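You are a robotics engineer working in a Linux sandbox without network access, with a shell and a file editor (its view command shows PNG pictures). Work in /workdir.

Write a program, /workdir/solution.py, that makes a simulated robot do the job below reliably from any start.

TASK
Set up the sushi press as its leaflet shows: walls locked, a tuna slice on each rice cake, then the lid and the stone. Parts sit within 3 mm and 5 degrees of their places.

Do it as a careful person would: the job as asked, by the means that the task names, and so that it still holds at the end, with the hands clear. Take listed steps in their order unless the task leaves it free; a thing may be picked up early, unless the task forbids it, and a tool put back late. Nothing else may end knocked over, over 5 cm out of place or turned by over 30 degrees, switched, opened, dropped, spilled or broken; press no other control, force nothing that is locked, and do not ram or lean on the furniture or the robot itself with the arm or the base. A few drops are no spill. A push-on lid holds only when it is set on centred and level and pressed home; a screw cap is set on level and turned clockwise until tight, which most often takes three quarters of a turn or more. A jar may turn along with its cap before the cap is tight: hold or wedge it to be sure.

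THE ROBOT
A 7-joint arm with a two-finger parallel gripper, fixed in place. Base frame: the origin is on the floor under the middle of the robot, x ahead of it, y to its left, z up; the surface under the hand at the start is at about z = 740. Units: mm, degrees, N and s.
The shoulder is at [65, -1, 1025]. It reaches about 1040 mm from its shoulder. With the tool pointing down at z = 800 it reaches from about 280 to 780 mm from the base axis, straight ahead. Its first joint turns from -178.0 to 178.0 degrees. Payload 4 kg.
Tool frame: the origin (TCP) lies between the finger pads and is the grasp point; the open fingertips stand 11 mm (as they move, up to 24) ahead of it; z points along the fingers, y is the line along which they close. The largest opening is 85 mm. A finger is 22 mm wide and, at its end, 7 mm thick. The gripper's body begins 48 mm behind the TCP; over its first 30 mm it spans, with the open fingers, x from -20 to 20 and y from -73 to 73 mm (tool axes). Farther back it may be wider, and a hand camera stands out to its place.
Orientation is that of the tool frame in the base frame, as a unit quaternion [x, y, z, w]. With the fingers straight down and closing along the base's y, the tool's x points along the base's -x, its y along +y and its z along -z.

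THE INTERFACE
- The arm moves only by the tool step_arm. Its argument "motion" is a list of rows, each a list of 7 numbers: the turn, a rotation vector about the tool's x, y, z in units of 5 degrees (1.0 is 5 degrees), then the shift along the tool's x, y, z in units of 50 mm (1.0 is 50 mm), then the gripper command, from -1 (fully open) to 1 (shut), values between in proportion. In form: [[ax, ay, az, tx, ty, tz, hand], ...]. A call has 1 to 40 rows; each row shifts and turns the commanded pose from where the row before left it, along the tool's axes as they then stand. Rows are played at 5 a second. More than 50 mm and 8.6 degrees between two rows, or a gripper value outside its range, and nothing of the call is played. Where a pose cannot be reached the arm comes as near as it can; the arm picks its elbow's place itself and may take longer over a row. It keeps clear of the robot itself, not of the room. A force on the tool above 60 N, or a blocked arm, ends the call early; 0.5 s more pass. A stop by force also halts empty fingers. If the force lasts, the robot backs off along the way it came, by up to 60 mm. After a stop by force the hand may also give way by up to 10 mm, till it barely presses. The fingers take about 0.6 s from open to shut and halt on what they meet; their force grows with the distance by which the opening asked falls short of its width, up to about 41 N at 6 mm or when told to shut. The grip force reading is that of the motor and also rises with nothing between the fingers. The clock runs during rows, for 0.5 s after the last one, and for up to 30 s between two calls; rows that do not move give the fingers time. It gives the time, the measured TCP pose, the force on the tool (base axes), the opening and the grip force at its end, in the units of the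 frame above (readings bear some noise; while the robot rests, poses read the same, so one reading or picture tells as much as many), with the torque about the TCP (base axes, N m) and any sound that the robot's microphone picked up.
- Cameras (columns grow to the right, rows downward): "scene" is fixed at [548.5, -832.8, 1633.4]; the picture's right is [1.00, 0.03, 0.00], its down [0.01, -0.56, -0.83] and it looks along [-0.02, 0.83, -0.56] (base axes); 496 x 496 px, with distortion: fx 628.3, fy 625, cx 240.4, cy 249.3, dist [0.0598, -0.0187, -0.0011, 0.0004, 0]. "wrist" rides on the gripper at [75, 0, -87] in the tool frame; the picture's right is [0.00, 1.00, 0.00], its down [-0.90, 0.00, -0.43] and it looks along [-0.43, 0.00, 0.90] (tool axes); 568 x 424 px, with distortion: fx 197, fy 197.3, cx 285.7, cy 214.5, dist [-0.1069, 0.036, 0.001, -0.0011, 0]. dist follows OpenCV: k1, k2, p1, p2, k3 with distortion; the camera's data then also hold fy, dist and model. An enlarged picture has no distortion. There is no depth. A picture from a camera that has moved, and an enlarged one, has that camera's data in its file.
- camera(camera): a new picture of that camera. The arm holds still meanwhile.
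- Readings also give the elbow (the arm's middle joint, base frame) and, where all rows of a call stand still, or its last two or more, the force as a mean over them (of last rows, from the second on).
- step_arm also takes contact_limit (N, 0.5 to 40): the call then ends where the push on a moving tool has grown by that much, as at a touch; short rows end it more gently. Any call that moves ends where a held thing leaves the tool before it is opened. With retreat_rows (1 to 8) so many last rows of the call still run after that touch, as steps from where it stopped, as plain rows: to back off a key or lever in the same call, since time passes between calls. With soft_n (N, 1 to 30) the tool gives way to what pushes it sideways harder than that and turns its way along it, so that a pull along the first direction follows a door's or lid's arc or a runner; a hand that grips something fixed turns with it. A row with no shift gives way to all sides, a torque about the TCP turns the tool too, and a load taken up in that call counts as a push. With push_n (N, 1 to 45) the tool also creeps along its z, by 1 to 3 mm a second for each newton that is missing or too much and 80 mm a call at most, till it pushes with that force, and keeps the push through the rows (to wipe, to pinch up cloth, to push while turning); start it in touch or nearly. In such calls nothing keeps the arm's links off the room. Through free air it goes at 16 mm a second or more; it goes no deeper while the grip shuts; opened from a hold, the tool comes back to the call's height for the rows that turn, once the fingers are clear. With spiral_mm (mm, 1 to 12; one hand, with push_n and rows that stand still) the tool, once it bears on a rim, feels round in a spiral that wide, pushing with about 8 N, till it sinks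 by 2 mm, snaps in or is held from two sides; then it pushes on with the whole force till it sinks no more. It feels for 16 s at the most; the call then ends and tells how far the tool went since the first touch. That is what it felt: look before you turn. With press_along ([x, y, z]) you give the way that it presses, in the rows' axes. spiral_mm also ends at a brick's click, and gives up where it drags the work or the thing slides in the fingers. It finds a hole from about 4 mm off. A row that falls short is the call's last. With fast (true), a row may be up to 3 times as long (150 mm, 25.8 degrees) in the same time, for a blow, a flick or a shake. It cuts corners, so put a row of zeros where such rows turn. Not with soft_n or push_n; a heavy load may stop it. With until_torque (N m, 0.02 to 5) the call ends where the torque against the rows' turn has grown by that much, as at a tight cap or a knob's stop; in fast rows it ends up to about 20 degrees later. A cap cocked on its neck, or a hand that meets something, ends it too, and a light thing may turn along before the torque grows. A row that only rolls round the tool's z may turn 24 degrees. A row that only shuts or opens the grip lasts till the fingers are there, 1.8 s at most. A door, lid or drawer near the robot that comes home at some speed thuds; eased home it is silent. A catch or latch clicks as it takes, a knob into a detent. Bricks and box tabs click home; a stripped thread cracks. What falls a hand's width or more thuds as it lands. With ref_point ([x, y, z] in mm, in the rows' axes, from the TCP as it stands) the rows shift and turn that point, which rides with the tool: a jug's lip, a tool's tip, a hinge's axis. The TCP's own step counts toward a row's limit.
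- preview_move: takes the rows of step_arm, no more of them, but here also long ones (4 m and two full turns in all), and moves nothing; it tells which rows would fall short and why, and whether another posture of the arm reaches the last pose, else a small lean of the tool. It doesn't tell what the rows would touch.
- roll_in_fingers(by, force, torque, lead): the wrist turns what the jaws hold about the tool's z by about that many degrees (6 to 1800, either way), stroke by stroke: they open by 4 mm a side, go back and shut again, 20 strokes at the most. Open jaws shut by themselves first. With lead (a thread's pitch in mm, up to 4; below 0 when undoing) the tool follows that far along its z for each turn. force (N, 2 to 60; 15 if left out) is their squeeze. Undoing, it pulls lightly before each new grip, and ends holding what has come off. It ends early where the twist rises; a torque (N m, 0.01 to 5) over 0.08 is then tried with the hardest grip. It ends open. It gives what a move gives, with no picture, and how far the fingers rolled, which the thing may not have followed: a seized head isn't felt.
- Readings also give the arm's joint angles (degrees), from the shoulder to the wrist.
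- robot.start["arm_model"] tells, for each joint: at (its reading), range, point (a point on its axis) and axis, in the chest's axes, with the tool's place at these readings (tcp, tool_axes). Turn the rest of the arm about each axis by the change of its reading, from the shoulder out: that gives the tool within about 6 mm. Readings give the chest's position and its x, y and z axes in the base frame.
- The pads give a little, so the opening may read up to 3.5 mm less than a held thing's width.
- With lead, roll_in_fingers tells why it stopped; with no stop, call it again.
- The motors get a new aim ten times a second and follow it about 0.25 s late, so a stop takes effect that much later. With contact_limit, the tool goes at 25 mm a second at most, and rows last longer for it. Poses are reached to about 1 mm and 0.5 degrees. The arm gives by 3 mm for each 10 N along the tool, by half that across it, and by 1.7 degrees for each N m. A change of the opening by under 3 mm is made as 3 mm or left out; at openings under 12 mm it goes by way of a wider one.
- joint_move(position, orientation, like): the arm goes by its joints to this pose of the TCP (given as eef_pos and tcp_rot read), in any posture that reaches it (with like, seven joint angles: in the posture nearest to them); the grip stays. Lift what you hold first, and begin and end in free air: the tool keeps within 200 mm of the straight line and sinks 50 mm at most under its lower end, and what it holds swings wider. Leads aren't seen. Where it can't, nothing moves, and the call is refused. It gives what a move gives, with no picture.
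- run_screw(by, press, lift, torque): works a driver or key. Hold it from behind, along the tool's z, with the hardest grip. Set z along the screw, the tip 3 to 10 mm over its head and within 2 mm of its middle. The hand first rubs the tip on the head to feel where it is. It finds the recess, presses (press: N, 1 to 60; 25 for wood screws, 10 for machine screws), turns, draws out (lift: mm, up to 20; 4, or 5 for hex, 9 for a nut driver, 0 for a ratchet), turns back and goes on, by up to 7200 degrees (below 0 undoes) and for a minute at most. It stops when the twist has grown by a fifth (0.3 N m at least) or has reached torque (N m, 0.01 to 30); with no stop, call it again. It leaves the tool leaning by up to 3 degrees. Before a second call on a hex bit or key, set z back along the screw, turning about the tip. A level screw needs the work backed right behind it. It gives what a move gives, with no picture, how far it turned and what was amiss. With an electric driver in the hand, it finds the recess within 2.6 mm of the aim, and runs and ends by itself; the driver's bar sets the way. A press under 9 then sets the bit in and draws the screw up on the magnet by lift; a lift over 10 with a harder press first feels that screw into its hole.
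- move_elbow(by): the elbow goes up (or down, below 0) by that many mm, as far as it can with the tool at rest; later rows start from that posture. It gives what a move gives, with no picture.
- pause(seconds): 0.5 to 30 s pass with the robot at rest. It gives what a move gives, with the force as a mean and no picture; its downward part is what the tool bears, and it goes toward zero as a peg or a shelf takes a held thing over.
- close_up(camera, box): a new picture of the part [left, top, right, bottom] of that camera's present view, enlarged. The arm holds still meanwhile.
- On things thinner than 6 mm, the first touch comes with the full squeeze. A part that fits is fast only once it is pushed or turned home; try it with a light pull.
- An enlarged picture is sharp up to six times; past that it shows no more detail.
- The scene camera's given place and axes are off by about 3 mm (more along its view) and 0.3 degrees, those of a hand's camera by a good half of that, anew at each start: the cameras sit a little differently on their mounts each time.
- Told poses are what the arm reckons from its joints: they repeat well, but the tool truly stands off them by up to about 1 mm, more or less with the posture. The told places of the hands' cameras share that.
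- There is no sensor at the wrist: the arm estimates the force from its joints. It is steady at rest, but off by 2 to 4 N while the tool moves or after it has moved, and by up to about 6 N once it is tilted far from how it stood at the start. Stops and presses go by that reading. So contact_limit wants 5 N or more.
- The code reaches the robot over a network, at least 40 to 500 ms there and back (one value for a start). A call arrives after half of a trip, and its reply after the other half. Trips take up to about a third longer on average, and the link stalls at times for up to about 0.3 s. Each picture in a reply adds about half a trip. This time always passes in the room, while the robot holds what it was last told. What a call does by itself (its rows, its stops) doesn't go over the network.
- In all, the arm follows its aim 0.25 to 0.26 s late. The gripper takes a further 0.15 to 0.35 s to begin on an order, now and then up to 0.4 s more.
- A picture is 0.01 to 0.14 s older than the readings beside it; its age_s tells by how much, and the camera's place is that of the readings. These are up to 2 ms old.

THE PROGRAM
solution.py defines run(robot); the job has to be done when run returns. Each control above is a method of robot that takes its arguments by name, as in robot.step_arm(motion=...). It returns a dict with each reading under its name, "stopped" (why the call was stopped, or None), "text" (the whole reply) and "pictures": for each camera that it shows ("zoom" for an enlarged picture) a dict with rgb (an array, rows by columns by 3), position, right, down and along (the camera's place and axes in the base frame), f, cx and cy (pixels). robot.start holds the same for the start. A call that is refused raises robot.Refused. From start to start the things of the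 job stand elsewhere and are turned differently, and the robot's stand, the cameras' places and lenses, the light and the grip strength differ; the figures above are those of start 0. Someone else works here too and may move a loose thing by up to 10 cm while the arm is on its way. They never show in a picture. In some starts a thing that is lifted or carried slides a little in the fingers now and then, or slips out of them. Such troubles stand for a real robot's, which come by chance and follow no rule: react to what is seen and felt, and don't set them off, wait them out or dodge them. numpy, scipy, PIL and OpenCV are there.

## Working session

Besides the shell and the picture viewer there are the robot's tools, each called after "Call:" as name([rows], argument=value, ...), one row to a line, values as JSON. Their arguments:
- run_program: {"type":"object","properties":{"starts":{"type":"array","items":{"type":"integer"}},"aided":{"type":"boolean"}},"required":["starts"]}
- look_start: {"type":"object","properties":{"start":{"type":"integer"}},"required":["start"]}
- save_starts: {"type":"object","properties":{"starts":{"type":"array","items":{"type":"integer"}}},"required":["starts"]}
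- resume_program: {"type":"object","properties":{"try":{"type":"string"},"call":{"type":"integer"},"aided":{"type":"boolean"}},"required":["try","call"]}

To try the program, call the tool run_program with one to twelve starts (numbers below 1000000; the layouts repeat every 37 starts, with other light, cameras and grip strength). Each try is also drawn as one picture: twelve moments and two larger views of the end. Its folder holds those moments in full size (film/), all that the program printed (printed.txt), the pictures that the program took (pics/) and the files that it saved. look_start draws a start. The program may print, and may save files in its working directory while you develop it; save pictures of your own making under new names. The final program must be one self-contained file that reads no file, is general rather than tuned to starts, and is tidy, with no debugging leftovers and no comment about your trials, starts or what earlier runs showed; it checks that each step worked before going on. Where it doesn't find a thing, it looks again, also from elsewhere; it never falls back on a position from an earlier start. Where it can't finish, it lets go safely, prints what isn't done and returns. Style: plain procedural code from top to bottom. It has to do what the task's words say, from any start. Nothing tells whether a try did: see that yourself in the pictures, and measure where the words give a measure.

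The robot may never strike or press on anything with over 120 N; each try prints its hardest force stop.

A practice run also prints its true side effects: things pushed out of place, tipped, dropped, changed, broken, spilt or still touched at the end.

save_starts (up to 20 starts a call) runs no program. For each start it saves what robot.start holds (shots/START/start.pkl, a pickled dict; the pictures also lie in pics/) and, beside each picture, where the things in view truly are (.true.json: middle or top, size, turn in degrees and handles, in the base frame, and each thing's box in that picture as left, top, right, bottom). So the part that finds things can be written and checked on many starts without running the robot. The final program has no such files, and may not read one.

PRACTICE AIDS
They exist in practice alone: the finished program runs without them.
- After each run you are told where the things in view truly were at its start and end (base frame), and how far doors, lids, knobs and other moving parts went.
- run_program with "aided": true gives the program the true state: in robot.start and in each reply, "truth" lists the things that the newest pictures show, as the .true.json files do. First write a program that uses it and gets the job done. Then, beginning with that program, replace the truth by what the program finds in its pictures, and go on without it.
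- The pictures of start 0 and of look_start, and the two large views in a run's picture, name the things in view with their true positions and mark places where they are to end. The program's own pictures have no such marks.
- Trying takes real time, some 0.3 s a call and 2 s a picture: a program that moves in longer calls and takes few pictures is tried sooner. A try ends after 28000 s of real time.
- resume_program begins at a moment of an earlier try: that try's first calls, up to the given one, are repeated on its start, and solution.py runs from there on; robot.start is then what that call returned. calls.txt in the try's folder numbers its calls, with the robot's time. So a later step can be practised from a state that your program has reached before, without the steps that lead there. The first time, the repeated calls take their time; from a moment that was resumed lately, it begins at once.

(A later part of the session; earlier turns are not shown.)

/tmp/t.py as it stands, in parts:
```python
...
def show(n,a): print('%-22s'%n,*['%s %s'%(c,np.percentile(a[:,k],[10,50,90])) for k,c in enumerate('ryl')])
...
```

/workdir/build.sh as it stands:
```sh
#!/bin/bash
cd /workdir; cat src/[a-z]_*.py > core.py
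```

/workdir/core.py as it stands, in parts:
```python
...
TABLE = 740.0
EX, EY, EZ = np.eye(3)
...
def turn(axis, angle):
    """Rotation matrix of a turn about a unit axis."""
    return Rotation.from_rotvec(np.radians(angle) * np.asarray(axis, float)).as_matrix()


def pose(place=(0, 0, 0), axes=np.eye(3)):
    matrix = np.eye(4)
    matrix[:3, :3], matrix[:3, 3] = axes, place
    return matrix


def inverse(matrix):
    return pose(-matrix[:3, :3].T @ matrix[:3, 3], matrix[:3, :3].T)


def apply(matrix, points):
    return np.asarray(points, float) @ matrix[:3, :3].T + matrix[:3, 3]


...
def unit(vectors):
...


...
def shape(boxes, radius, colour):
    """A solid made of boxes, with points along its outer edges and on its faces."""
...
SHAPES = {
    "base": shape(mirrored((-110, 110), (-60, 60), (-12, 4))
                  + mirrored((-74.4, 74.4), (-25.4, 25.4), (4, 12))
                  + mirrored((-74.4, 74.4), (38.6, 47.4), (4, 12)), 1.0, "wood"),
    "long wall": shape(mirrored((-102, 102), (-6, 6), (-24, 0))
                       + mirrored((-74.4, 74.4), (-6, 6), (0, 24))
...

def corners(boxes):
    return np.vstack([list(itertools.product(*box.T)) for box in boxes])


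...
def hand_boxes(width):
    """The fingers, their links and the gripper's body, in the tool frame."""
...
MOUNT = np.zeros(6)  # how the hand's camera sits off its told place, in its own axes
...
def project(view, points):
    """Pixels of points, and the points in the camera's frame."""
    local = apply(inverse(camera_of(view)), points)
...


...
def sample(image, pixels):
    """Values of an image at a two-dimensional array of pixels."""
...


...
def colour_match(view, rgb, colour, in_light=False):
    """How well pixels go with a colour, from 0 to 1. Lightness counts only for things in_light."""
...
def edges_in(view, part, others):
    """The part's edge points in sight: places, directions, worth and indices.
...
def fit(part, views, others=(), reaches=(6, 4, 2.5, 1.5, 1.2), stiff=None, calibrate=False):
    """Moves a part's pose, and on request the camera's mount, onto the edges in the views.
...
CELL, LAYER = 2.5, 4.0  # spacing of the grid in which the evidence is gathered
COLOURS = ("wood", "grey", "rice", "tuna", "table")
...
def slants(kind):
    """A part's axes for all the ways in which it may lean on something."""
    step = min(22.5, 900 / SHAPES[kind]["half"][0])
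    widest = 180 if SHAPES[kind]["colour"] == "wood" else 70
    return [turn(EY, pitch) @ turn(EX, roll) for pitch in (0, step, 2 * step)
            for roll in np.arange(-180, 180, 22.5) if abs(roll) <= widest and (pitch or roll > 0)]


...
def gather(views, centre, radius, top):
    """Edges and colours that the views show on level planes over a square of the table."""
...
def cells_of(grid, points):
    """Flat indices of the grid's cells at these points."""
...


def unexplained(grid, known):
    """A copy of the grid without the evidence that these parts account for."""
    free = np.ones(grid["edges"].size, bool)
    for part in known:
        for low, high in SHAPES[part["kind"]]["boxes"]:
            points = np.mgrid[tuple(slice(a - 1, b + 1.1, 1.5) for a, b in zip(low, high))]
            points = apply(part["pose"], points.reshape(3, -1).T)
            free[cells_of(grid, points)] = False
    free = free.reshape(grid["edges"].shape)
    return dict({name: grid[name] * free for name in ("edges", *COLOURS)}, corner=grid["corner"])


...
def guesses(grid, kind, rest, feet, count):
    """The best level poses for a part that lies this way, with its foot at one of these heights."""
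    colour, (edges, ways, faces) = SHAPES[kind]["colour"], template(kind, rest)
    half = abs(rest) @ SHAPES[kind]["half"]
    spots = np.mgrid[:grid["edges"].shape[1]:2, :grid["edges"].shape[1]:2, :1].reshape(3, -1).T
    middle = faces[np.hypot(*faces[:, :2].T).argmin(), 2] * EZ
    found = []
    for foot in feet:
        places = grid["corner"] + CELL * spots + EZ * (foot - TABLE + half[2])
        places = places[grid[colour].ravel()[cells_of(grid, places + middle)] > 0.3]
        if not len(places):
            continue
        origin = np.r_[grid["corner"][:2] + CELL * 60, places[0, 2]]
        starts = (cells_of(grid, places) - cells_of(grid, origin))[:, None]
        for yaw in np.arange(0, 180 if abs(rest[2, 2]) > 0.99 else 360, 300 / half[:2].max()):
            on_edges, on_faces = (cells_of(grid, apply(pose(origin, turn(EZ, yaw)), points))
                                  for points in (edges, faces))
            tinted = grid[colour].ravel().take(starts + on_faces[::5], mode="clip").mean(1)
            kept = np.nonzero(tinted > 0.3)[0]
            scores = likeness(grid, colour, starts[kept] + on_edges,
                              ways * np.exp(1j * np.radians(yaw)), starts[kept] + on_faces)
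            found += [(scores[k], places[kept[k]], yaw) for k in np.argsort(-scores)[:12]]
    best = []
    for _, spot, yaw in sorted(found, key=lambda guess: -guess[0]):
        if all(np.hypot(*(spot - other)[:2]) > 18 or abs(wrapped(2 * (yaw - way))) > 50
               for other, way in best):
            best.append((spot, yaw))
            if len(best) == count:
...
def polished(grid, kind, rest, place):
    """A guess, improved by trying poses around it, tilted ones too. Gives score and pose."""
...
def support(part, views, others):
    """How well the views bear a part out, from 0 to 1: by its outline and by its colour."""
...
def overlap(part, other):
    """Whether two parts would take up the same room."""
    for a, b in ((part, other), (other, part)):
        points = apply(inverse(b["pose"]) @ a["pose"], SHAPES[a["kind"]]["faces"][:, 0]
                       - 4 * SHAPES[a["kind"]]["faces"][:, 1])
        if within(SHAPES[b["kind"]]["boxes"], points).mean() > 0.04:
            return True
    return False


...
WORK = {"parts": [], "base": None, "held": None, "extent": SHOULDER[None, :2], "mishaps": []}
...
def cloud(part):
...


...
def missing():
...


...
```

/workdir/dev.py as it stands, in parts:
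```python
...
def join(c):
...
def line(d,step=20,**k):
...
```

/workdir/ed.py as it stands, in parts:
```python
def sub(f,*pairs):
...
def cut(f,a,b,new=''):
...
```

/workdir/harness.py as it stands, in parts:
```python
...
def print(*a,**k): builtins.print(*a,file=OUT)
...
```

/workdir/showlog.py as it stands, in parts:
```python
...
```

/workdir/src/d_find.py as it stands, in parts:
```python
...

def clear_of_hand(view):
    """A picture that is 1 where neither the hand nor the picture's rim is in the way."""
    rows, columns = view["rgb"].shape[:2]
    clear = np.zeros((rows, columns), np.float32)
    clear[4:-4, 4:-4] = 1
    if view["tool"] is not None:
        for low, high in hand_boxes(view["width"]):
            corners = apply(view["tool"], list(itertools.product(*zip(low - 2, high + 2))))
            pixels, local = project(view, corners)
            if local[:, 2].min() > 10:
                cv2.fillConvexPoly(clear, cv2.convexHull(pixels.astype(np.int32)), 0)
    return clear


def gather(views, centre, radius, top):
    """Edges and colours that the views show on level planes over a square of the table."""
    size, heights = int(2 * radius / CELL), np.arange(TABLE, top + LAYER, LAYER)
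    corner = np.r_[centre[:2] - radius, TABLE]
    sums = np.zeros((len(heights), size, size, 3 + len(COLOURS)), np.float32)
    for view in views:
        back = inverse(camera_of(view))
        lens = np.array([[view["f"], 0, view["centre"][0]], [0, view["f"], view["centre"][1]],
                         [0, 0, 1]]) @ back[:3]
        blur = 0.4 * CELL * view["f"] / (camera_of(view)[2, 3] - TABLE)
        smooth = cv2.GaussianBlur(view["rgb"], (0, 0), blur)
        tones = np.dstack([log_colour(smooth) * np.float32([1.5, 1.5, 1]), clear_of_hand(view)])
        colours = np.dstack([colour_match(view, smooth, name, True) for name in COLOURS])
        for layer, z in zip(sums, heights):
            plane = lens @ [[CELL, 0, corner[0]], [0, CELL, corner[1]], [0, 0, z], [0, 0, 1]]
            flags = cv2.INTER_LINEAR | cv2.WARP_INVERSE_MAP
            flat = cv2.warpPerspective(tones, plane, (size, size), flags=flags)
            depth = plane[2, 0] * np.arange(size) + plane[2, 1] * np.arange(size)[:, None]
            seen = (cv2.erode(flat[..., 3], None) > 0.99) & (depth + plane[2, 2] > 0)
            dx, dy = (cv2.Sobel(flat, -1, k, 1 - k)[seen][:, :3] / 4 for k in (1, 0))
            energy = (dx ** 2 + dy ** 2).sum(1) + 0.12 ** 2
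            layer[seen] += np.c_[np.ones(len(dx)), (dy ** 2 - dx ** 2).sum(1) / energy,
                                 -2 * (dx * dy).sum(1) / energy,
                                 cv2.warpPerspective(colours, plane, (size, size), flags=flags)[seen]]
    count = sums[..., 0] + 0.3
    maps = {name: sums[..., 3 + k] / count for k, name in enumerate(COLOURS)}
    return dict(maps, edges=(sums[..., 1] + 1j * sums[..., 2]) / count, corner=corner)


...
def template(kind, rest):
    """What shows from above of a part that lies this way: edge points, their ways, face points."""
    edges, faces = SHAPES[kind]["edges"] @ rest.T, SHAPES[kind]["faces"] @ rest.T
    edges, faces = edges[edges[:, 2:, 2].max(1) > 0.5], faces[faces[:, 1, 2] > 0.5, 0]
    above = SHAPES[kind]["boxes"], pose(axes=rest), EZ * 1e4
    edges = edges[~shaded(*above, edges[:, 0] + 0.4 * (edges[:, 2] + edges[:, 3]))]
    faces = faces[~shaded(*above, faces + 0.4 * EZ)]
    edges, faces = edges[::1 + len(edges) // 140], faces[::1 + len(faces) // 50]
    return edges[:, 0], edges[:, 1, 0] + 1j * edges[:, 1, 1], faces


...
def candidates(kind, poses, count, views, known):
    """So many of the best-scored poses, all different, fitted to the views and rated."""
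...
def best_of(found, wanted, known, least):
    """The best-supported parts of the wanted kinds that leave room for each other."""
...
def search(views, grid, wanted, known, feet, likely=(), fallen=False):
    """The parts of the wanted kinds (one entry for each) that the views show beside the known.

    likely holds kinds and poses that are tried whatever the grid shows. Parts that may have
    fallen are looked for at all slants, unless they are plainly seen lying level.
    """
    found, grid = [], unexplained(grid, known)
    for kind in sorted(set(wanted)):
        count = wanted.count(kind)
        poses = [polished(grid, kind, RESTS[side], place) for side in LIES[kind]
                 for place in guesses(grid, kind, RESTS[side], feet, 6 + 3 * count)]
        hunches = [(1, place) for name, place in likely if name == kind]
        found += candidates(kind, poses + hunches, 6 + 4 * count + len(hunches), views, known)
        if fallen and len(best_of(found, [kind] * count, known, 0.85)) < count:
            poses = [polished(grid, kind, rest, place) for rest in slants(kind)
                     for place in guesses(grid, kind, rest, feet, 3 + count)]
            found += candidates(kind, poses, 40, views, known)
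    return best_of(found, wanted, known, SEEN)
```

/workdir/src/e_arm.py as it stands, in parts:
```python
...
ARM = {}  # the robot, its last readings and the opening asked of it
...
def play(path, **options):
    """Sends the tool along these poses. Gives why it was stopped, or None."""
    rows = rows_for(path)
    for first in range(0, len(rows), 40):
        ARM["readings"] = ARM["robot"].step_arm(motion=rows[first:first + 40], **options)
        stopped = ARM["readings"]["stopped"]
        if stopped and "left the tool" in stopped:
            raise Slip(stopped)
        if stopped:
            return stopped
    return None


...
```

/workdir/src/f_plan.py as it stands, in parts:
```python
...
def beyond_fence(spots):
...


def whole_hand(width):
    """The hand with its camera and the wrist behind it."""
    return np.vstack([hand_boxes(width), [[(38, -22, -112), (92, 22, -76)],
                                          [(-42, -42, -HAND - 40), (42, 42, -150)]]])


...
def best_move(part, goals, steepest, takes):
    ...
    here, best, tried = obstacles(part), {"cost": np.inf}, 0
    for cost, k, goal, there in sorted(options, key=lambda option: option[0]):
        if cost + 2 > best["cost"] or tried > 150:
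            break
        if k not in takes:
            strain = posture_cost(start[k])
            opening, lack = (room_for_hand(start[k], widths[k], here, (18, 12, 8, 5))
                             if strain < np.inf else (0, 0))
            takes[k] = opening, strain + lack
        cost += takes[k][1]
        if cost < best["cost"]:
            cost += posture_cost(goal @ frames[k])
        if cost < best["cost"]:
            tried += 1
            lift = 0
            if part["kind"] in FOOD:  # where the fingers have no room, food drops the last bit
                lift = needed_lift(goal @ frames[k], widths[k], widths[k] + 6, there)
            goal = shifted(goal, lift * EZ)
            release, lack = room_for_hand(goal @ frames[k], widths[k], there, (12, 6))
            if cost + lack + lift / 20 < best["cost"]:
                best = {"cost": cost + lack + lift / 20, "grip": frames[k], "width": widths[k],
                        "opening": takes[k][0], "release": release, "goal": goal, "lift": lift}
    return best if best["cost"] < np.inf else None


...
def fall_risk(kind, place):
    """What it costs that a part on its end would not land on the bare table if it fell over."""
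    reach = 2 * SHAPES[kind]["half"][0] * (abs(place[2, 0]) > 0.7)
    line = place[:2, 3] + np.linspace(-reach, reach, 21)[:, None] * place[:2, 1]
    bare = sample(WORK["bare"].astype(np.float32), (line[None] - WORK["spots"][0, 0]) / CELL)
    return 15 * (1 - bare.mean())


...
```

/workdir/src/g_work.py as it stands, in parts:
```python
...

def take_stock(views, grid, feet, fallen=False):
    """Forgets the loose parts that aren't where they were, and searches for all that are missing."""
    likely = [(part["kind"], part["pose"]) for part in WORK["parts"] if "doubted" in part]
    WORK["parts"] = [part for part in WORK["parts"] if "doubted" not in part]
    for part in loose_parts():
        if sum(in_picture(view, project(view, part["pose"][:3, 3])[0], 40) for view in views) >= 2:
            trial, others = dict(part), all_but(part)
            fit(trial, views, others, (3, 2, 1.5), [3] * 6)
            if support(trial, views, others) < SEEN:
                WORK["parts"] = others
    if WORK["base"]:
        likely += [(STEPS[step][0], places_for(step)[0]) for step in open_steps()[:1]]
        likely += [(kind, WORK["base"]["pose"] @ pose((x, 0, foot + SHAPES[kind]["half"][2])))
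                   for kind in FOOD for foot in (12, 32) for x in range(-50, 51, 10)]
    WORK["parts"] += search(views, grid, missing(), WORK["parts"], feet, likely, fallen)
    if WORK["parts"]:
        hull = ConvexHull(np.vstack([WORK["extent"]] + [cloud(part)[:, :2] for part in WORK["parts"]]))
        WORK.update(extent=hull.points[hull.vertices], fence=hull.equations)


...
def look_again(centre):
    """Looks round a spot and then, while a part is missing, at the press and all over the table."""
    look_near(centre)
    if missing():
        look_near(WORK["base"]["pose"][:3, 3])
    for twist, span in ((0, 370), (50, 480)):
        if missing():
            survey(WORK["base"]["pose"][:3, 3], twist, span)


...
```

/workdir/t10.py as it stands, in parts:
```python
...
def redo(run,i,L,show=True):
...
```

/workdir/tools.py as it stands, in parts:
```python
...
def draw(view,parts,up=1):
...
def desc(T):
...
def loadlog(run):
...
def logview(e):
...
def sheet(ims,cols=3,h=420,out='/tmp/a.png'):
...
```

View /tmp/a.png

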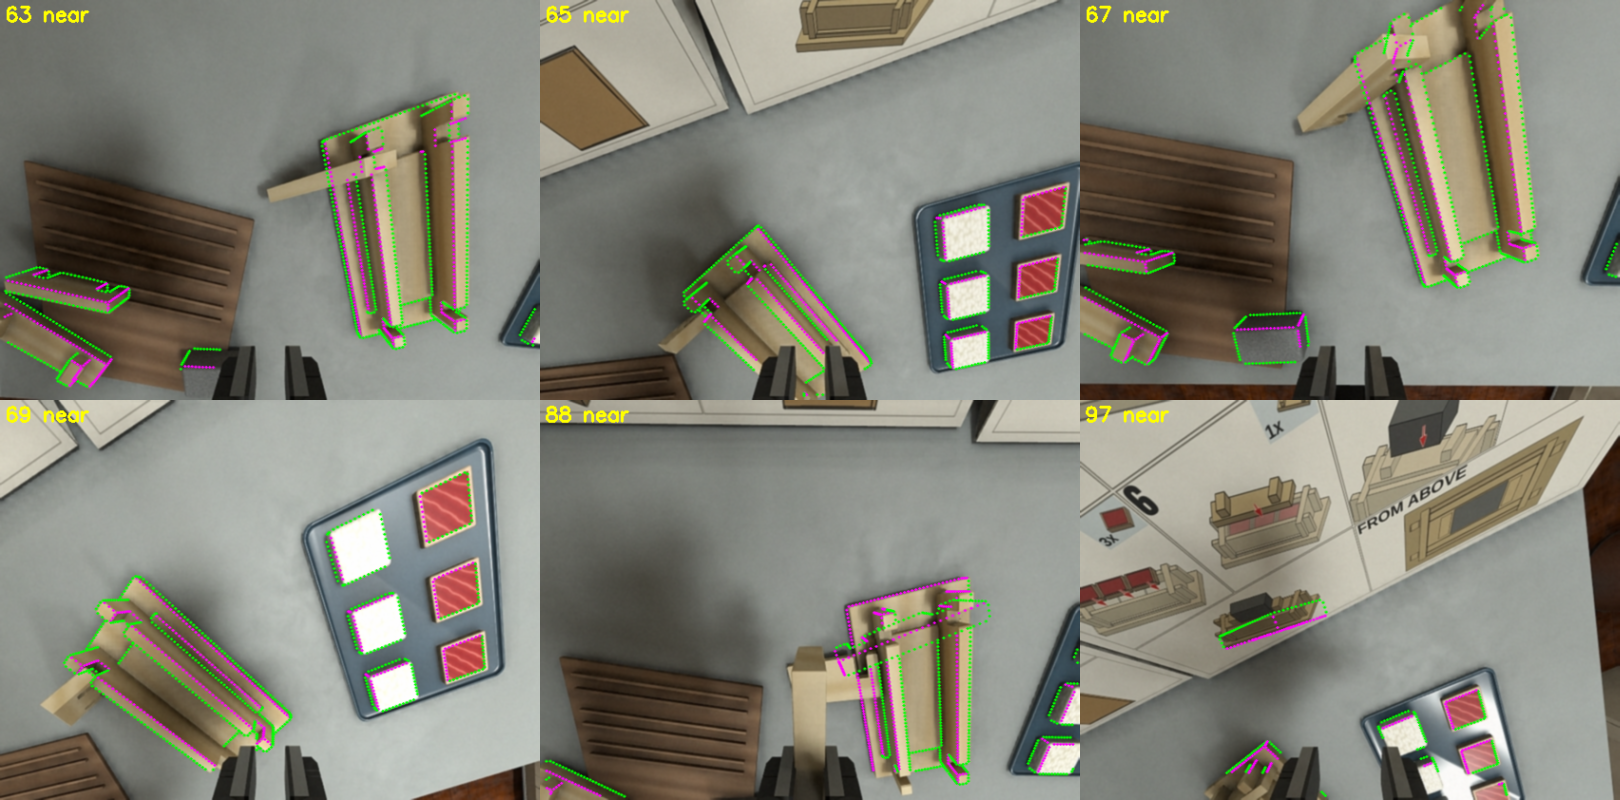

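```bash
cd /workdir && export OMP_NUM_THREADS=1 OPENBLAS_NUM_THREADS=1 && cat > t12.py <<'E'
from tools import *
L=loadlog('029_start21');i=66
views=[logview(e) for e in L[i:i+4]];e=L[i+3]
known=[p for p in e['parts'] if 'doubted' not in p]
C.WORK['parts']=known;base=[p for p in known if p['kind']=='base'][0];C.WORK['base']=base
B=base['pose']
best=[]
for x in range(55,80,6):
  for y in (55,62,70):
    for z in (25,33,41):
      for pitch in (-35,-20,20,35):
        p={'kind':'short wall','pose':B@pose((x,y,z),turn(EZ,90)@turn(EY,pitch))}
        fit(p,views,known,(5,3,2,1.5));best.append((support(p,views,known),p))
best.sort(key=lambda b:-b[0])
for s,p in best[:5]:
    T=inverse(B)@p['pose'];print('%.2f'%s,T[:3,3].round(1),desc(T),[overlap(p,o) for o in known if o['kind'] in('base','long wall')])
P=best[0][1]
grid=unexplained(gather(views,B[:3,3],240,TABLE+120),known)
feet=TABLE + np.array([1, 7, 16, 24, 34, 44, 54, 64])
kind='short wall'
poses=[polished(grid, kind, rest, place) for rest in slants(kind) for place in guesses(grid, kind, rest, feet, 4)]
poses.sort(key=lambda g:-g[0])
for n,(s,pl) in enumerate(poses):
    d=np.linalg.norm(pl[:3,3]-P['pose'][:3,3])
    if d<25 or n<3:
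        q={'kind':kind,'pose':pl};ov=any(overlap(q,o) for o in known);fit(q,views,known,(5,3,2,1.5))
        print(n,'%.3f d%.0f'%(s,d),desc(inverse(B)@pl),ov,'%.2f'%support(q,views,known),'d%.0f'%np.linalg.norm(q['pose'][:3,3]-P['pose'][:3,3]))
sheet([draw(v,[P]) for v in views],4,300)
E
python3 t12.py | head -50
```

```text
0.94 [78.5 71.6 38.9] [78.49 71.61 38.88] yaw 87.83 tilt 44.84 [False, False, False]
0.90 [78.4 70.6 37.9] [78.38 70.6  37.91] yaw 87.89 tilt 42.71 [False, False, False]
0.65 [77.9 66.2 34.8] [77.95 66.2  34.78] yaw 88.03 tilt 37.95 [False, False, False]
0.61 [78.  66.7 32.2] [78.04 66.74 32.21] yaw 87.99 tilt 33.75 [False, False, False]
0.57 [79.2 64.6 42.2] [79.22 64.63 42.22] yaw 91.38 tilt 39.60 [False, False, False]
0 0.550 d91 [-6.09 37.95 33.87] yaw 0.09 tilt 15.56 True 0.66 d92
1 0.531 d93 [-0.57 23.1  34.69] yaw 179.67 tilt 20.74 True 0.55 d92
2 0.522 d125 [ 21.57 -40.07  35.19] yaw 179.35 tilt 19.05 True 0.67 d123
```

```bash
cd /workdir && export OMP_NUM_THREADS=1 OPENBLAS_NUM_THREADS=1 && cat ed.py && cat > t13.py <<'E'
"""t13.py: redo all logged look_near searches where something was missing; prints support of what is found"""
from t10 import *
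import glob,io,contextlib
runs=sys.argv[1:]
for run in runs:
    L=loadlog(run);W=pickle.load(open('runs/%s/work.pkl'%run,'rb'));C.WORK.update({k:W[k] for k in('extent','fence','bare','spots','covered')})
    idx=[i for i,e in enumerate(L) if e['tag']=='near'][::4][:int(os.environ.get('K',5))]
    for i in idx:
        t=time.time()
        with contextlib.redirect_stdout(io.StringIO()): views,new=redo(run,i,L)
        print(run,i,'%.0fs'%(time.time()-t),'|'.join('%s %s t%.0f s%.2f'%(p['kind'][:5],p['pose'][:3,3].round(),np.degrees(np.arccos(p['pose'][2,2])),p['support']) for p in new),missing() or '',flush=True)
E
sed -i 's/^import glob,io/import os,glob,io/' t13.py
(python3 t13.py 029_start16 029_start17 029_start18 > /tmp/a1.txt 2>&1 &  python3 t13.py 029_start20 029_start21 028_start23 > /tmp/a2.txt 2>&1; wait); cat /tmp/a1.txt /tmp/a2.txt
```

```text
def sub(f,*pairs):
    s=open(P(f)).read()
    for a,b in pairs:
        assert s.count(a)==1,(f,a,s.count(a))
        s=s.replace(a,b)
    open(P(f),'w').write(s)
def cut(f,a,b,new=''):
    s=open(P(f)).read();i=s.index(a);j=s.index(b,i) if b else len(s)
    open(P(f),'w').write(s[:i]+new+s[j:]);return s[i:j]
import os
def P(f): return '/workdir/src/'+f if os.path.exists('/workdir/src/'+f) else '/workdir/'+f
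029_start16 34 21s short [513. 418. 800.] t34 s0.95 
029_start16 52 2s short [620. 293. 780.] t0 s0.90 
029_start16 63 6s rice  [646. 272. 778.] t65 s0.93 
029_start16 91 2s rice  [589. 301. 814.] t1 s0.93 
029_start16 105 2s tuna  [620. 306. 809.] t1 s0.98 
029_start17 28 35s long  [431. 492. 752.] t84 s0.83 
029_start17 48 2s short [448. 473. 748.] t89 s0.85 
029_start17 54 20s short [448. 473. 747.] t90 s0.82 
029_start17 60 21s short [448. 473. 747.] t90 s0.84 
029_start17 66 18s short [448. 473. 747.] t91 s0.83 
029_start18 38 2s short [399. 549. 779.] t0 s0.96 
029_start18 62 1s rice  [649. 252. 787.] t91 s0.95 
029_start18 78 1s rice  [496. 207. 750.] t3 s0.92 
029_start18 98 1s tuna  [693. 222. 810.] t1 s0.98 
029_start18 112 1s tuna  [691. 138. 753.] t14 s0.95 
029_start20 23 3s long  [395. 309. 754.] t89 s0.95 
029_start20 48 2s short [327. 366. 759.] t98 s0.91 
029_start20 59 2s short [660. 320. 765.] t0 s0.97 
029_start20 76 5s rice  [603. 309. 762.] t0 s0.92 
029_start20 88 3s long  [576. 253. 747.] t90 s0.96 
029_start21 23 3s long  [523.  50. 752.] t75 s0.85 
029_start21 35 37s long  [482.  -0. 746.] t90 s0.86 
029_start21 42 3s long  [550.  16. 747.] t90 s0.87 
029_start21 62 13s  ['short wall']
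029_start21 66 15s  ['short wall']
028_start23 23 39s long  [424. 503. 764.] t80 s0.91|short [444. 435. 774.] t24 s0.86|short [358. 519. 774.] t9 s0.85 
028_start23 30 3s long  [424. 502. 763.] t82 s0.97 
028_start23 36 3s long  [424. 503. 763.] t82 s0.97 
028_start23 42 3s long  [424. 502. 763.] t82 s0.96 
028_start23 48 3s long  [424. 502. 763.] t82 s0.96 
```

```bash
cd /workdir && export OMP_NUM_THREADS=1 OPENBLAS_NUM_THREADS=1 && cat > t14.py <<'E'
from tools import *
ims=[]
for run in sys.argv[1:]:
    W=pickle.load(open('runs/%s/work.pkl'%run,'rb'))
    im=np.dstack([W['bare'].astype(np.uint8)*160]*3).copy();o=W['spots'][0,0]
    cv2.polylines(im,[np.int32((W['extent']-o)/CELL)],True,(0,255,0),1)
    for p in W['parts']: cv2.polylines(im,[cv2.convexHull(np.int32((cloud(p)[:,:2]-o)/CELL))],True,(255,80,80),1)
    ims.append(cv2.resize(im[::-1],(400,400)))
sheet(ims,4,400)
E
python3 t14.py 029_start21 029_start16 029_start17 029_start18 028_start10 028_start12 028_start13 028_start14
```

```text
(no output)
```

View /tmp/a.png

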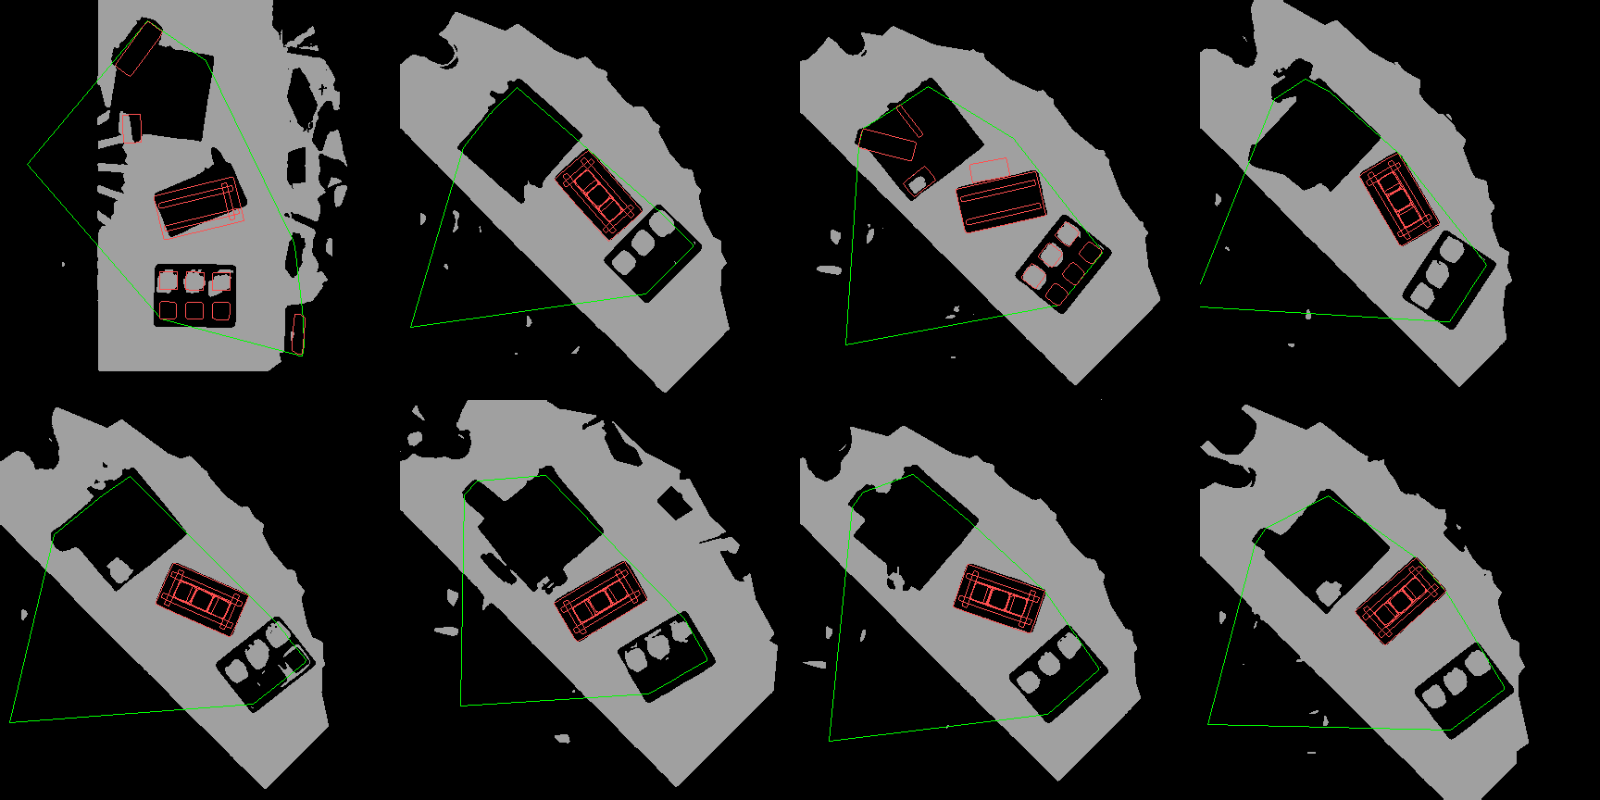

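```bash
cd /workdir && export OMP_NUM_THREADS=1 OPENBLAS_NUM_THREADS=1 && cp core.py backup_v4.py && python3 - <<'E'
from ed import *
sub('d_find.py',
("for pitch in (0, step, 2 * step)\n","for pitch in step * np.arange(4)\n"),
('''    """A copy of the grid without the evidence that these parts account for."""
    free = np.ones(grid["edges"].size, bool)
    for part in known:
        for low, high in SHAPES[part["kind"]]["boxes"]:
            points = np.mgrid[tuple(slice(a - 1, b + 1.1, 1.5) for a, b in zip(low, high))]
            points = apply(part["pose"], points.reshape(3, -1).T)
            free[cells_of(grid, points)] = False
    free = free.reshape(grid["edges"].shape)
    return dict({name: grid[name] * free for name in ("edges", *COLOURS)}, corner=grid["corner"])
''','''    """A copy of the grid without the evidence that these parts account for, with the room left."""
    free = np.ones(grid["edges"].shape, bool)
    for part in known:
        for low, high in SHAPES[part["kind"]]["boxes"]:
            points = np.mgrid[tuple(slice(a - 1, b + 1.1, 1.5) for a, b in zip(low, high))]
            free.ravel()[cells_of(grid, apply(part["pose"], points.reshape(3, -1).T))] = False
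    return dict(grid, free=free, **{name: grid[name] * free for name in ("edges", *COLOURS)})
'''),
('''    middle = faces[np.hypot(*faces[:, :2].T).argmin(), 2] * EZ
    found = []
''','''    middle = faces[np.hypot(*faces[:, :2].T).argmin(), 2] * EZ
    core = inner_points(kind) @ rest.T
    found = []
'''),
('''            on_edges, on_faces = (cells_of(grid, apply(pose(origin, turn(EZ, yaw)), points))
                                  for points in (edges, faces))
            tinted = grid[colour].ravel().take(starts + on_faces[::5], mode="clip").mean(1)
            kept = np.nonzero(tinted > 0.3)[0]
''','''            on_edges, on_faces, in_core = (
                cells_of(grid, apply(pose(origin, turn(EZ, yaw)), points))
                for points in (edges, faces, core[::1 + len(core) // 30]))
            tinted = grid[colour].ravel().take(starts + on_faces[::5], mode="clip").mean(1)
            kept = np.nonzero(tinted > 0.3)[0]
            kept = kept[grid["free"].ravel().take(starts[kept] + in_core, mode="clip").mean(1) > 0.8]
'''),
('''        points = apply(inverse(b["pose"]) @ a["pose"], SHAPES[a["kind"]]["faces"][:, 0]
                       - 4 * SHAPES[a["kind"]]["faces"][:, 1])
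''','''        points = apply(inverse(b["pose"]) @ a["pose"], inner_points(a["kind"]))
'''))
sub('b_shapes.py',('''def corners(boxes):''','''def inner_points(kind):
    """Points a little way under a part's surface."""
    return SHAPES[kind]["faces"][:, 0] - 4 * SHAPES[kind]["faces"][:, 1]


def corners(boxes):'''))
E
./build.sh; (python3 t13.py 029_start16 029_start17 029_start18 > /tmp/b1.txt 2>&1 &  python3 t13.py 029_start20 029_start21 028_start23 > /tmp/b2.txt 2>&1; wait); cat /tmp/b1.txt /tmp/b2.txt
```

```text
029_start16 34 26s short [513. 418. 800.] t34 s0.95 
029_start16 52 2s short [620. 293. 780.] t0 s0.90 
029_start16 63 8s rice  [646. 272. 778.] t64 s0.91 
029_start16 91 2s rice  [589. 301. 814.] t1 s0.93 
029_start16 105 2s tuna  [620. 306. 809.] t1 s0.98 
029_start17 28 80s long  [431. 492. 752.] t84 s0.83 
029_start17 48 2s short [448. 473. 748.] t89 s0.85 
029_start17 54 30s short [448. 473. 747.] t90 s0.82 
029_start17 60 32s short [448. 473. 747.] t90 s0.84 
029_start17 66 31s short [448. 473. 747.] t91 s0.83 
029_start18 38 2s short [399. 549. 779.] t0 s0.96 
029_start18 62 2s rice  [649. 252. 787.] t91 s0.95 
029_start18 78 1s rice  [496. 207. 750.] t1 s0.93 
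029_start18 98 1s tuna  [693. 222. 810.] t1 s0.98 
029_start18 112 1s tuna  [691. 138. 753.] t14 s0.95 
029_start20 23 4s long  [395. 309. 754.] t89 s0.95 
029_start20 48 2s short [327. 366. 759.] t98 s0.91 
029_start20 59 3s short [660. 320. 765.] t0 s0.97 
029_start20 76 3s rice  [603. 309. 762.] t1 s0.92 
029_start20 88 3s long  [576. 253. 747.] t90 s0.96 
029_start21 23 4s long  [523.  50. 752.] t75 s0.85 
029_start21 35 77s long  [482.  -0. 746.] t90 s0.86 
029_start21 42 3s long  [550.  16. 747.] t90 s0.87 
029_start21 62 25s  ['short wall']
029_start21 66 22s  ['short wall']
028_start23 23 60s long  [424. 503. 764.] t80 s0.91|short [444. 435. 774.] t24 s0.86|short [358. 519. 774.] t9 s0.85 
028_start23 30 4s long  [424. 502. 763.] t82 s0.97 
028_start23 36 4s long  [424. 503. 763.] t82 s0.97 
028_start23 42 4s long  [424. 502. 763.] t82 s0.96 
028_start23 48 4s long  [424. 502. 763.] t82 s0.96 
```

```bash
cd /workdir && export OMP_NUM_THREADS=1 OPENBLAS_NUM_THREADS=1 && cat >> t12.py <<'E'
print('true pose score',polished(grid,kind,P['pose'][:3,:3],pose(P['pose'][:3,3]))[0], 'foot',cloud(P)[:,2].min())
for rest in slants(kind):
    if abs(rest[2,1])<.1 and rest[2,2]>0:
        gs=guesses(grid,kind,rest,feet,30)
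        print(np.degrees(np.arccos(rest[2,2])).round(),[(n,int(np.linalg.norm(g[:3,3]-P['pose'][:3,3]))) for n,g in enumerate(gs) if np.linalg.norm(g[:3,3]-P['pose'][:3,3])<30], [(inverse(B)@g)[:3,3].round().tolist() for g in gs[:4]])
E
python3 t12.py | tail -n +6 | head -50
```

```text
0 0.508 d112 [  2.91 -11.37  37.02] yaw -1.22 tilt 23.32 False 0.31 d112
1 0.508 d95 [ 9.3   9.15 56.29] yaw 2.37 tilt 22.61 False 0.45 d94
2 0.467 d114 [-17.5   17.05  65.64] yaw -3.62 tilt 24.52 True 0.34 d112
true pose score 0.19662283812718204 foot 738.5214617078924
18.0 [(8, 18), (23, 14), (24, 22), (28, 16)] [[11.0, 1.0, 60.0], [-17.0, -15.0, 50.0], [21.0, -14.0, 50.0], [-20.0, 3.0, 70.0]]
36.0 [(9, 19), (12, 1), (19, 22)] [[14.0, -6.0, 91.0], [-8.0, -7.0, 61.0], [32.0, -2.0, 81.0], [-10.0, 15.0, 101.0]]
54.0 [(9, 13)] [[9.0, -4.0, 97.0], [30.0, -7.0, 67.0], [-13.0, -5.0, 107.0], [-10.0, 15.0, 97.0]]
```

```bash
cd /workdir && export OMP_NUM_THREADS=1 OPENBLAS_NUM_THREADS=1 && python3 - <<'E'
from ed import *
sub('d_find.py',
('''def gather(views, centre, radius, top):
    """Edges and colours that the views show on level planes over a square of the table."""
''','''def clear_of_edges(view, known):
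    """A picture that is 1 away from the edges of the known parts."""
    clear = np.ones(view["rgb"].shape[:2], np.float32)
    for part in known:
        pixels, local = project(view, edges_in(view, part, known)[0])
        for pixel, depth in zip(pixels.round().astype(int).tolist(), local[:, 2]):
            cv2.circle(clear, pixel, round(3.5 * view["f"] / depth), 0, -1)
    return clear


def gather(views, centre, radius, top, known=()):
    """Colours and new edges that the views show on level planes over a square of the table."""
'''),
('''        colours = np.dstack([colour_match(view, smooth, name, True) for name in COLOURS])
''','''        colours = np.dstack([colour_match(view, smooth, name, True) for name in COLOURS])
        new = clear_of_edges(view, known)
'''),
('''            energy = (dx ** 2 + dy ** 2).sum(1) + 0.12 ** 2
            layer[seen] += np.c_[np.ones(len(dx)), (dy ** 2 - dx ** 2).sum(1) / energy,
                                 -2 * (dx * dy).sum(1) / energy,
''','''            weight = (cv2.warpPerspective(new, plane, (size, size), flags=flags)[seen]
                      / ((dx ** 2 + dy ** 2).sum(1) + 0.12 ** 2))
            layer[seen] += np.c_[np.ones(len(dx)), (dy ** 2 - dx ** 2).sum(1) * weight,
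                                 -2 * (dx * dy).sum(1) * weight,
'''))
sub('t12.py',("240,TABLE+120),known)","240,TABLE+120,known),known)"))
E
./build.sh; python3 t12.py | tail -n +6 | head -50
```

```text
0 0.452 d94 [19.68 -2.17 39.13] yaw -0.10 tilt 25.57 False 0.30 d92
1 0.445 d108 [-0.28 -2.78 39.15] yaw 0.24 tilt 24.09 False 0.30 d106
2 0.419 d93 [11.44  8.15 50.49] yaw 0.35 tilt 15.36 False 0.38 d91
216 0.074 d4 [80.41 74.71 40.73] yaw 76.00 tilt 124.46 False 0.38 d2
true pose score 0.16089673930885606 foot 738.5214617078924
18.0 [(7, 16), (16, 24), (22, 15), (24, 22), (26, 22), (29, 19)] [[16.0, -1.0, 42.0], [1.0, -11.0, 42.0], [-9.0, 4.0, 50.0], [39.0, -11.0, 42.0]]
36.0 [(5, 19), (10, 1), (14, 18)] [[12.0, -10.0, 38.0], [-10.0, -12.0, 44.0], [30.0, -7.0, 53.0], [2.0, 5.0, 53.0]]
54.0 [(7, 13), (19, 11)] [[20.0, -3.0, 50.0], [-9.0, 4.0, 107.0], [-24.0, -6.0, 50.0], [38.0, 0.0, 59.0]]
```

```bash
cd /workdir && export OMP_NUM_THREADS=1 OPENBLAS_NUM_THREADS=1 && python3 - <<'E'
from ed import *
cut('d_find.py','def clear_of_hand(view):','    size, heights = int(2 * radius','''def clear_of(view, parts):
    """A picture that is 1 where neither these parts, the hand nor the picture's rim show."""
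    clear = np.zeros(view["rgb"].shape[:2], np.float32)
    clear[4:-4, 4:-4] = 1
    solids = [(part["pose"], box) for part in parts for box in SHAPES[part["kind"]]["boxes"]]
    if view["tool"] is not None:
        solids += [(view["tool"], box + [[-2], [2]]) for box in hand_boxes(view["width"])]
    for place, box in solids:
        pixels, local = project(view, apply(place, corners([box])))
        if local[:, 2].min() > 10:
            cv2.fillConvexPoly(clear, cv2.convexHull(pixels.astype(np.int32)), 0)
    return clear


def gather(views, centre, radius, top, ignored=()):
    """Edges and colours that the views show on level planes over a square of the table."""
''')
sub('d_find.py',
('''        new = clear_of_edges(view, known)
''',''),
('''np.float32([1.5, 1.5, 1]), clear_of_hand(view)])''','''np.float32([1.5, 1.5, 1]), clear_of(view, ignored)])'''),
('''            weight = (cv2.warpPerspective(new, plane, (size, size), flags=flags)[seen]
                      / ((dx ** 2 + dy ** 2).sum(1) + 0.12 ** 2))
            layer[seen] += np.c_[np.ones(len(dx)), (dy ** 2 - dx ** 2).sum(1) * weight,
                                 -2 * (dx * dy).sum(1) * weight,
''','''            energy = (dx ** 2 + dy ** 2).sum(1) + 0.12 ** 2
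            layer[seen] += np.c_[np.ones(len(dx)), (dy ** 2 - dx ** 2).sum(1) / energy,
                                 -2 * (dx * dy).sum(1) / energy,
'''),
("    return edges[:, 0], edges[:, 1, 0] + 1j * edges[:, 1, 1], faces","    return edges[:, 0], unit(edges[:, 1, :2]) @ [1, 1j], faces"))
E
./build.sh; python3 t12.py | tail -n +6 | head -50
```

```text
0 0.387 d54 [72.27 24.92 65.84] yaw 71.69 tilt 31.96 False 0.43 d54
1 0.368 d54 [63.92 28.41 67.78] yaw 71.97 tilt 37.40 False 0.40 d55
2 0.367 d25 [82.27 46.74 41.22] yaw 74.21 tilt 27.50 False 0.38 d25
4 0.353 d24 [72.23 49.57 44.88] yaw 73.23 tilt 35.10 True 0.38 d25
9 0.291 d5 [77.93 70.61 33.96] yaw 89.24 tilt 47.63 False 0.96 d1
10 0.287 d6 [77.72 69.74 33.31] yaw 90.28 tilt 50.75 False 0.96 d1
11 0.272 d21 [84.61 51.62 43.56] yaw 65.68 tilt 122.21 True 0.44 d22
14 0.267 d11 [77.95 61.23 41.59] yaw 84.54 tilt 50.21 False 0.58 d7
16 0.246 d14 [77.85 62.97 28.19] yaw 79.91 tilt 33.12 True 0.45 d13
17 0.246 d11 [72.27 62.67 35.66] yaw 75.59 tilt 18.92 False 0.42 d9
18 0.245 d22 [92.65 56.38 45.15] yaw -103.25 tilt 29.06 True 0.30 d22
25 0.232 d24 [84.47 51.72 50.62] yaw 63.19 tilt 122.92 False 0.37 d22
27 0.226 d23 [71.59 50.84 47.2 ] yaw 67.86 tilt 54.55 True 0.31 d25
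30 0.218 d5 [77.63 70.94 34.16] yaw 89.81 tilt 132.13 False 0.77 d1
32 0.216 d4 [77.49 71.36 35.1 ] yaw 89.69 tilt 129.40 False 0.77 d1
39 0.203 d19 [97.56 67.83 38.06] yaw 46.56 tilt 60.75 False 0.30 d19
40 0.202 d12 [75.86 60.18 39.7 ] yaw 91.49 tilt 52.70 False 0.44 d12
41 0.202 d14 [73.99 63.88 49.82] yaw 79.85 tilt 18.95 False 0.34 d11
42 0.200 d18 [70.99 57.66 46.74] yaw 70.40 tilt 138.61 True 0.32 d18
43 0.200 d11 [77.54 61.01 42.15] yaw 85.13 tilt 124.23 False 0.44 d9
47 0.196 d6 [73.67 74.5  38.96] yaw 93.00 tilt 130.25 False 0.48 d4
48 0.194 d17 [69.72 57.23 41.38] yaw 95.47 tilt 58.40 True 0.44 d15
50 0.191 d20 [72.27 52.93 44.03] yaw 66.10 tilt 122.54 True 0.40 d22
56 0.180 d24 [88.76 80.38 19.07] yaw 92.63 tilt 146.48 True 0.35 d23
58 0.178 d4 [75.19 69.24 37.18] yaw 89.66 tilt 133.27 False 0.54 d4
59 0.176 d12 [86.68 63.06 35.75] yaw 72.58 tilt 144.54 False 0.38 d13
61 0.173 d23 [88.19 52.45 46.81] yaw 68.90 tilt 46.11 False 0.38 d22
64 0.167 d21 [93.72 71.27 24.44] yaw 97.69 tilt 144.68 True 0.39 d22
66 0.165 d10 [72.4  64.32 41.41] yaw 87.61 tilt 47.58 False 0.51 d11
67 0.165 d5 [82.63 71.15 41.15] yaw 52.21 tilt 58.09 False 0.24 d7
69 0.163 d19 [70.25 85.27 28.8 ] yaw 76.72 tilt 157.06 False 0.27 d18
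71 0.160 d17 [87.65 57.48 39.7 ] yaw 67.56 tilt 129.95 False 0.33 d17
72 0.159 d11 [76.9  60.48 38.21] yaw 71.16 tilt 136.26 False 0.35 d11
73 0.158 d11 [78.55 60.46 39.02] yaw 77.46 tilt 140.39 False 0.37 d12
76 0.155 d21 [57.87 73.03 39.84] yaw 131.10 tilt 61.29 False 0.26 d20
81 0.147 d10 [69.26 75.03 37.78] yaw 90.01 tilt 126.03 False 0.40 d10
85 0.138 d5 [76.22 69.13 34.57] yaw 59.35 tilt 101.14 False 0.28 d6
88 0.135 d22 [82.95 80.14 19.37] yaw 80.08 tilt 64.79 False 0.28 d25
89 0.134 d4 [75.23 71.27 35.94] yaw 63.41 tilt 105.96 False 0.26 d5
90 0.133 d6 [74.43 71.42 34.19] yaw 63.85 tilt 74.53 False 0.25 d5
94 0.128 d11 [78.15 60.59 37.95] yaw -95.84 tilt 165.86 False 0.38 d11
96 0.127 d14 [90.43 65.44 34.81] yaw 83.82 tilt 54.21 False 0.35 d15
97 0.127 d10 [86.16 73.47 33.02] yaw 97.69 tilt 51.49 False 0.53 d5
100 0.120 d4 [81.96 70.93 36.9 ] yaw 95.04 tilt 62.96 False 0.25 d4
101 0.120 d9 [72.11 75.39 44.55] yaw 61.48 tilt 60.94 False 0.41 d9
103 0.119 d8 [80.63 78.54 36.45] yaw 73.03 tilt 123.26 False 0.34 d7
104 0.118 d5 [74.29 68.53 40.15] yaw 57.31 tilt 71.80 False 0.29 d6
107 0.112 d24 [84.67 79.47 16.78] yaw 81.28 tilt 66.55 True 0.29 d24
108 0.111 d18 [89.34 85.35 37.43] yaw 118.16 tilt 75.70 False 0.20 d15
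109 0.110 d24 [67.5  54.35 51.37] yaw 70.83 tilt 51.25 False 0.30 d25
```

```bash
cd /workdir && export OMP_NUM_THREADS=1 OPENBLAS_NUM_THREADS=1 && python3 - <<'E'
from ed import *
sub('d_find.py',
('''    return dict(maps, edges=(sums[..., 1] + 1j * sums[..., 2]) / count, corner=corner)''',
'''    return dict(maps, edges=(sums[..., 1] + 1j * sums[..., 2]) / count, corner=corner,
                room=(centre, radius, top))'''),
('''    fallen are looked for at all slants, unless they are plainly seen lying level.
    """
    found, grid = [], unexplained(grid, known)
''','''    fallen are looked for at all slants, unless they are plainly seen lying level: first by
    what sticks out from the known parts, then in front of these too.
    """
    found, grid = [], unexplained(grid, known)
    more = [unexplained(gather(views, *grid["room"], known), known), grid] if fallen else []
'''),
('''        if fallen and len(best_of(found, [kind] * count, known, 0.85)) < count:
            poses = [polished(grid, kind, rest, place) for rest in slants(kind)
                     for place in guesses(grid, kind, rest, feet, 3 + count)]
            found += candidates(kind, poses, 40, views, known)
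''','''        for evidence in more:
            if len(best_of(found, [kind] * count, known, 0.85)) < count:
                poses = [polished(evidence, kind, rest, place) for rest in slants(kind)
                         for place in guesses(evidence, kind, rest, feet, 3 + count)]
                found += candidates(kind, poses, 40, views, known)
'''))
sub('e_arm.py',
('''    """Sends the tool along these poses. Gives why it was stopped, or None."""
''','''    """Sends the tool along these poses. Gives why it was stopped, or None."""
    joints = ARM["readings"]["joint angles"]
    if joints[1] > 80 and abs(joints[2]) > 35:  # the elbow has swung out and hangs low
        ARM["readings"] = ARM["robot"].move_elbow(by=200)
'''))
sub('f_plan.py',
('''def whole_hand(width):''','''def bare_share(points):
    """How many of these points, as a share, lie over table that has been seen bare."""
    cells = (points[None, :, :2] - WORK["spots"][0, 0]) / CELL
    return sample(WORK["bare"].astype(np.float32), cells).mean()


def whole_hand(width):'''),
('''    bare = sample(WORK["bare"].astype(np.float32), (line[None] - WORK["spots"][0, 0]) / CELL)
    return 15 * (1 - bare.mean())
''','''    return 15 * (1 - bare_share(line))
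'''),
('''            takes[k] = opening, strain + lack
''','''            takes[k] = opening, strain + lack, lack > 2
'''),
('''                        "opening": takes[k][0], "release": release, "goal": goal, "lift": lift}''',
'''                        "opening": takes[k][0], "tight": takes[k][2], "release": release,
                        "goal": goal, "lift": lift}'''))
sub('g_work.py',
('''def take_stock(views, grid, feet, fallen=False):''','''def believable(part):
    """Whether a find is plain, among the others, or on once bare table, and so no mere drawing."""
    points = cloud(part)
    return (part["support"] > 0.86 or not MOUNT.any() or beyond_fence(part["pose"][:2, 3]) < 20
            or (points[:, 2].min() < TABLE + 6 and bare_share(points) > 0.5))


def take_stock(views, grid, feet, fallen=False):'''),
('''    WORK["parts"] += search(views, grid, missing(), WORK["parts"], feet, likely, fallen)
''','''    if missing():
        found = search(views, grid, missing(), WORK["parts"], feet, likely, fallen)
        WORK["parts"] += filter(believable, found)
'''))
E
./build.sh; (python3 t13.py 029_start16 029_start17 029_start18 > /tmp/b1.txt 2>&1 &  K=9 python3 t13.py 029_start21 029_start20 028_start23 > /tmp/b2.txt 2>&1; wait); cat /tmp/b1.txt /tmp/b2.txt
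```

```text
029_start16 34 34s short [513. 418. 800.] t34 s0.95 
029_start16 52 3s short [620. 293. 780.] t0 s0.90 
029_start16 63 8s rice  [646. 272. 778.] t64 s0.91 
029_start16 91 3s rice  [589. 301. 814.] t1 s0.93 
029_start16 105 2s tuna  [620. 306. 809.] t1 s0.98 
029_start17 28 102s long  [431. 492. 752.] t84 s0.83 
029_start17 48 3s short [448. 473. 748.] t89 s0.85 
029_start17 54 40s short [448. 473. 748.] t90 s0.83 
029_start17 60 40s short [448. 473. 747.] t90 s0.84 
029_start17 66 39s short [448. 473. 747.] t91 s0.83 
029_start18 38 3s short [399. 549. 779.] t0 s0.96 
029_start18 62 3s rice  [649. 252. 787.] t91 s0.95 
029_start18 78 3s rice  [496. 207. 750.] t1 s0.93 
029_start18 98 2s tuna  [693. 222. 810.] t1 s0.98 
029_start18 112 2s tuna  [691. 138. 753.] t14 s0.95 
029_start21 23 4s long  [523.  50. 752.] t75 s0.85 
029_start21 35 98s long  [482.  -0. 746.] t90 s0.86 
029_start21 42 4s long  [550.  16. 747.] t90 s0.87 
029_start21 62 14s short [572.   0. 792.] t46 s0.97 
029_start21 66 12s short [572.   1. 791.] t47 s0.96 
029_start21 86 36s short [ 556. -143.  781.] t0 s0.73 
029_start21 90 0s  
029_start21 98 16s  ['short wall']
029_start21 104 14s short [ 764. -263.  787.] t158 s0.58 
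029_start20 23 4s long  [395. 309. 754.] t89 s0.95 
029_start20 48 3s short [327. 366. 759.] t98 s0.91 
029_start20 59 3s short [660. 320. 765.] t0 s0.97 
029_start20 76 3s rice  [603. 309. 762.] t1 s0.92 
029_start20 88 4s long  [576. 253. 747.] t90 s0.96 
029_start20 94 4s long  [575. 253. 749.] t96 s0.93 
029_start20 100 4s long  [575. 253. 749.] t97 s0.92 
029_start20 106 4s long  [575. 253. 749.] t96 s0.93 
029_start20 112 4s long  [575. 253. 749.] t96 s0.92 
028_start23 23 21s long  [424. 503. 764.] t80 s0.91|short [444. 435. 774.] t24 s0.86|short [358. 519. 774.] t9 s0.85 
028_start23 30 4s long  [424. 502. 763.] t82 s0.97 
028_start23 36 4s long  [424. 503. 763.] t82 s0.97 
028_start23 42 4s long  [424. 502. 763.] t82 s0.96 
028_start23 48 5s long  [424. 502. 763.] t82 s0.96 
028_start23 54 5s long  [424. 502. 763.] t82 s0.95 
028_start23 60 4s long  [424. 502. 763.] t82 s0.96 
028_start23 67 5s long  [424. 502. 763.] t82 s0.96 
028_start23 74 5s long  [425. 505. 762.] t89 s0.92 
```

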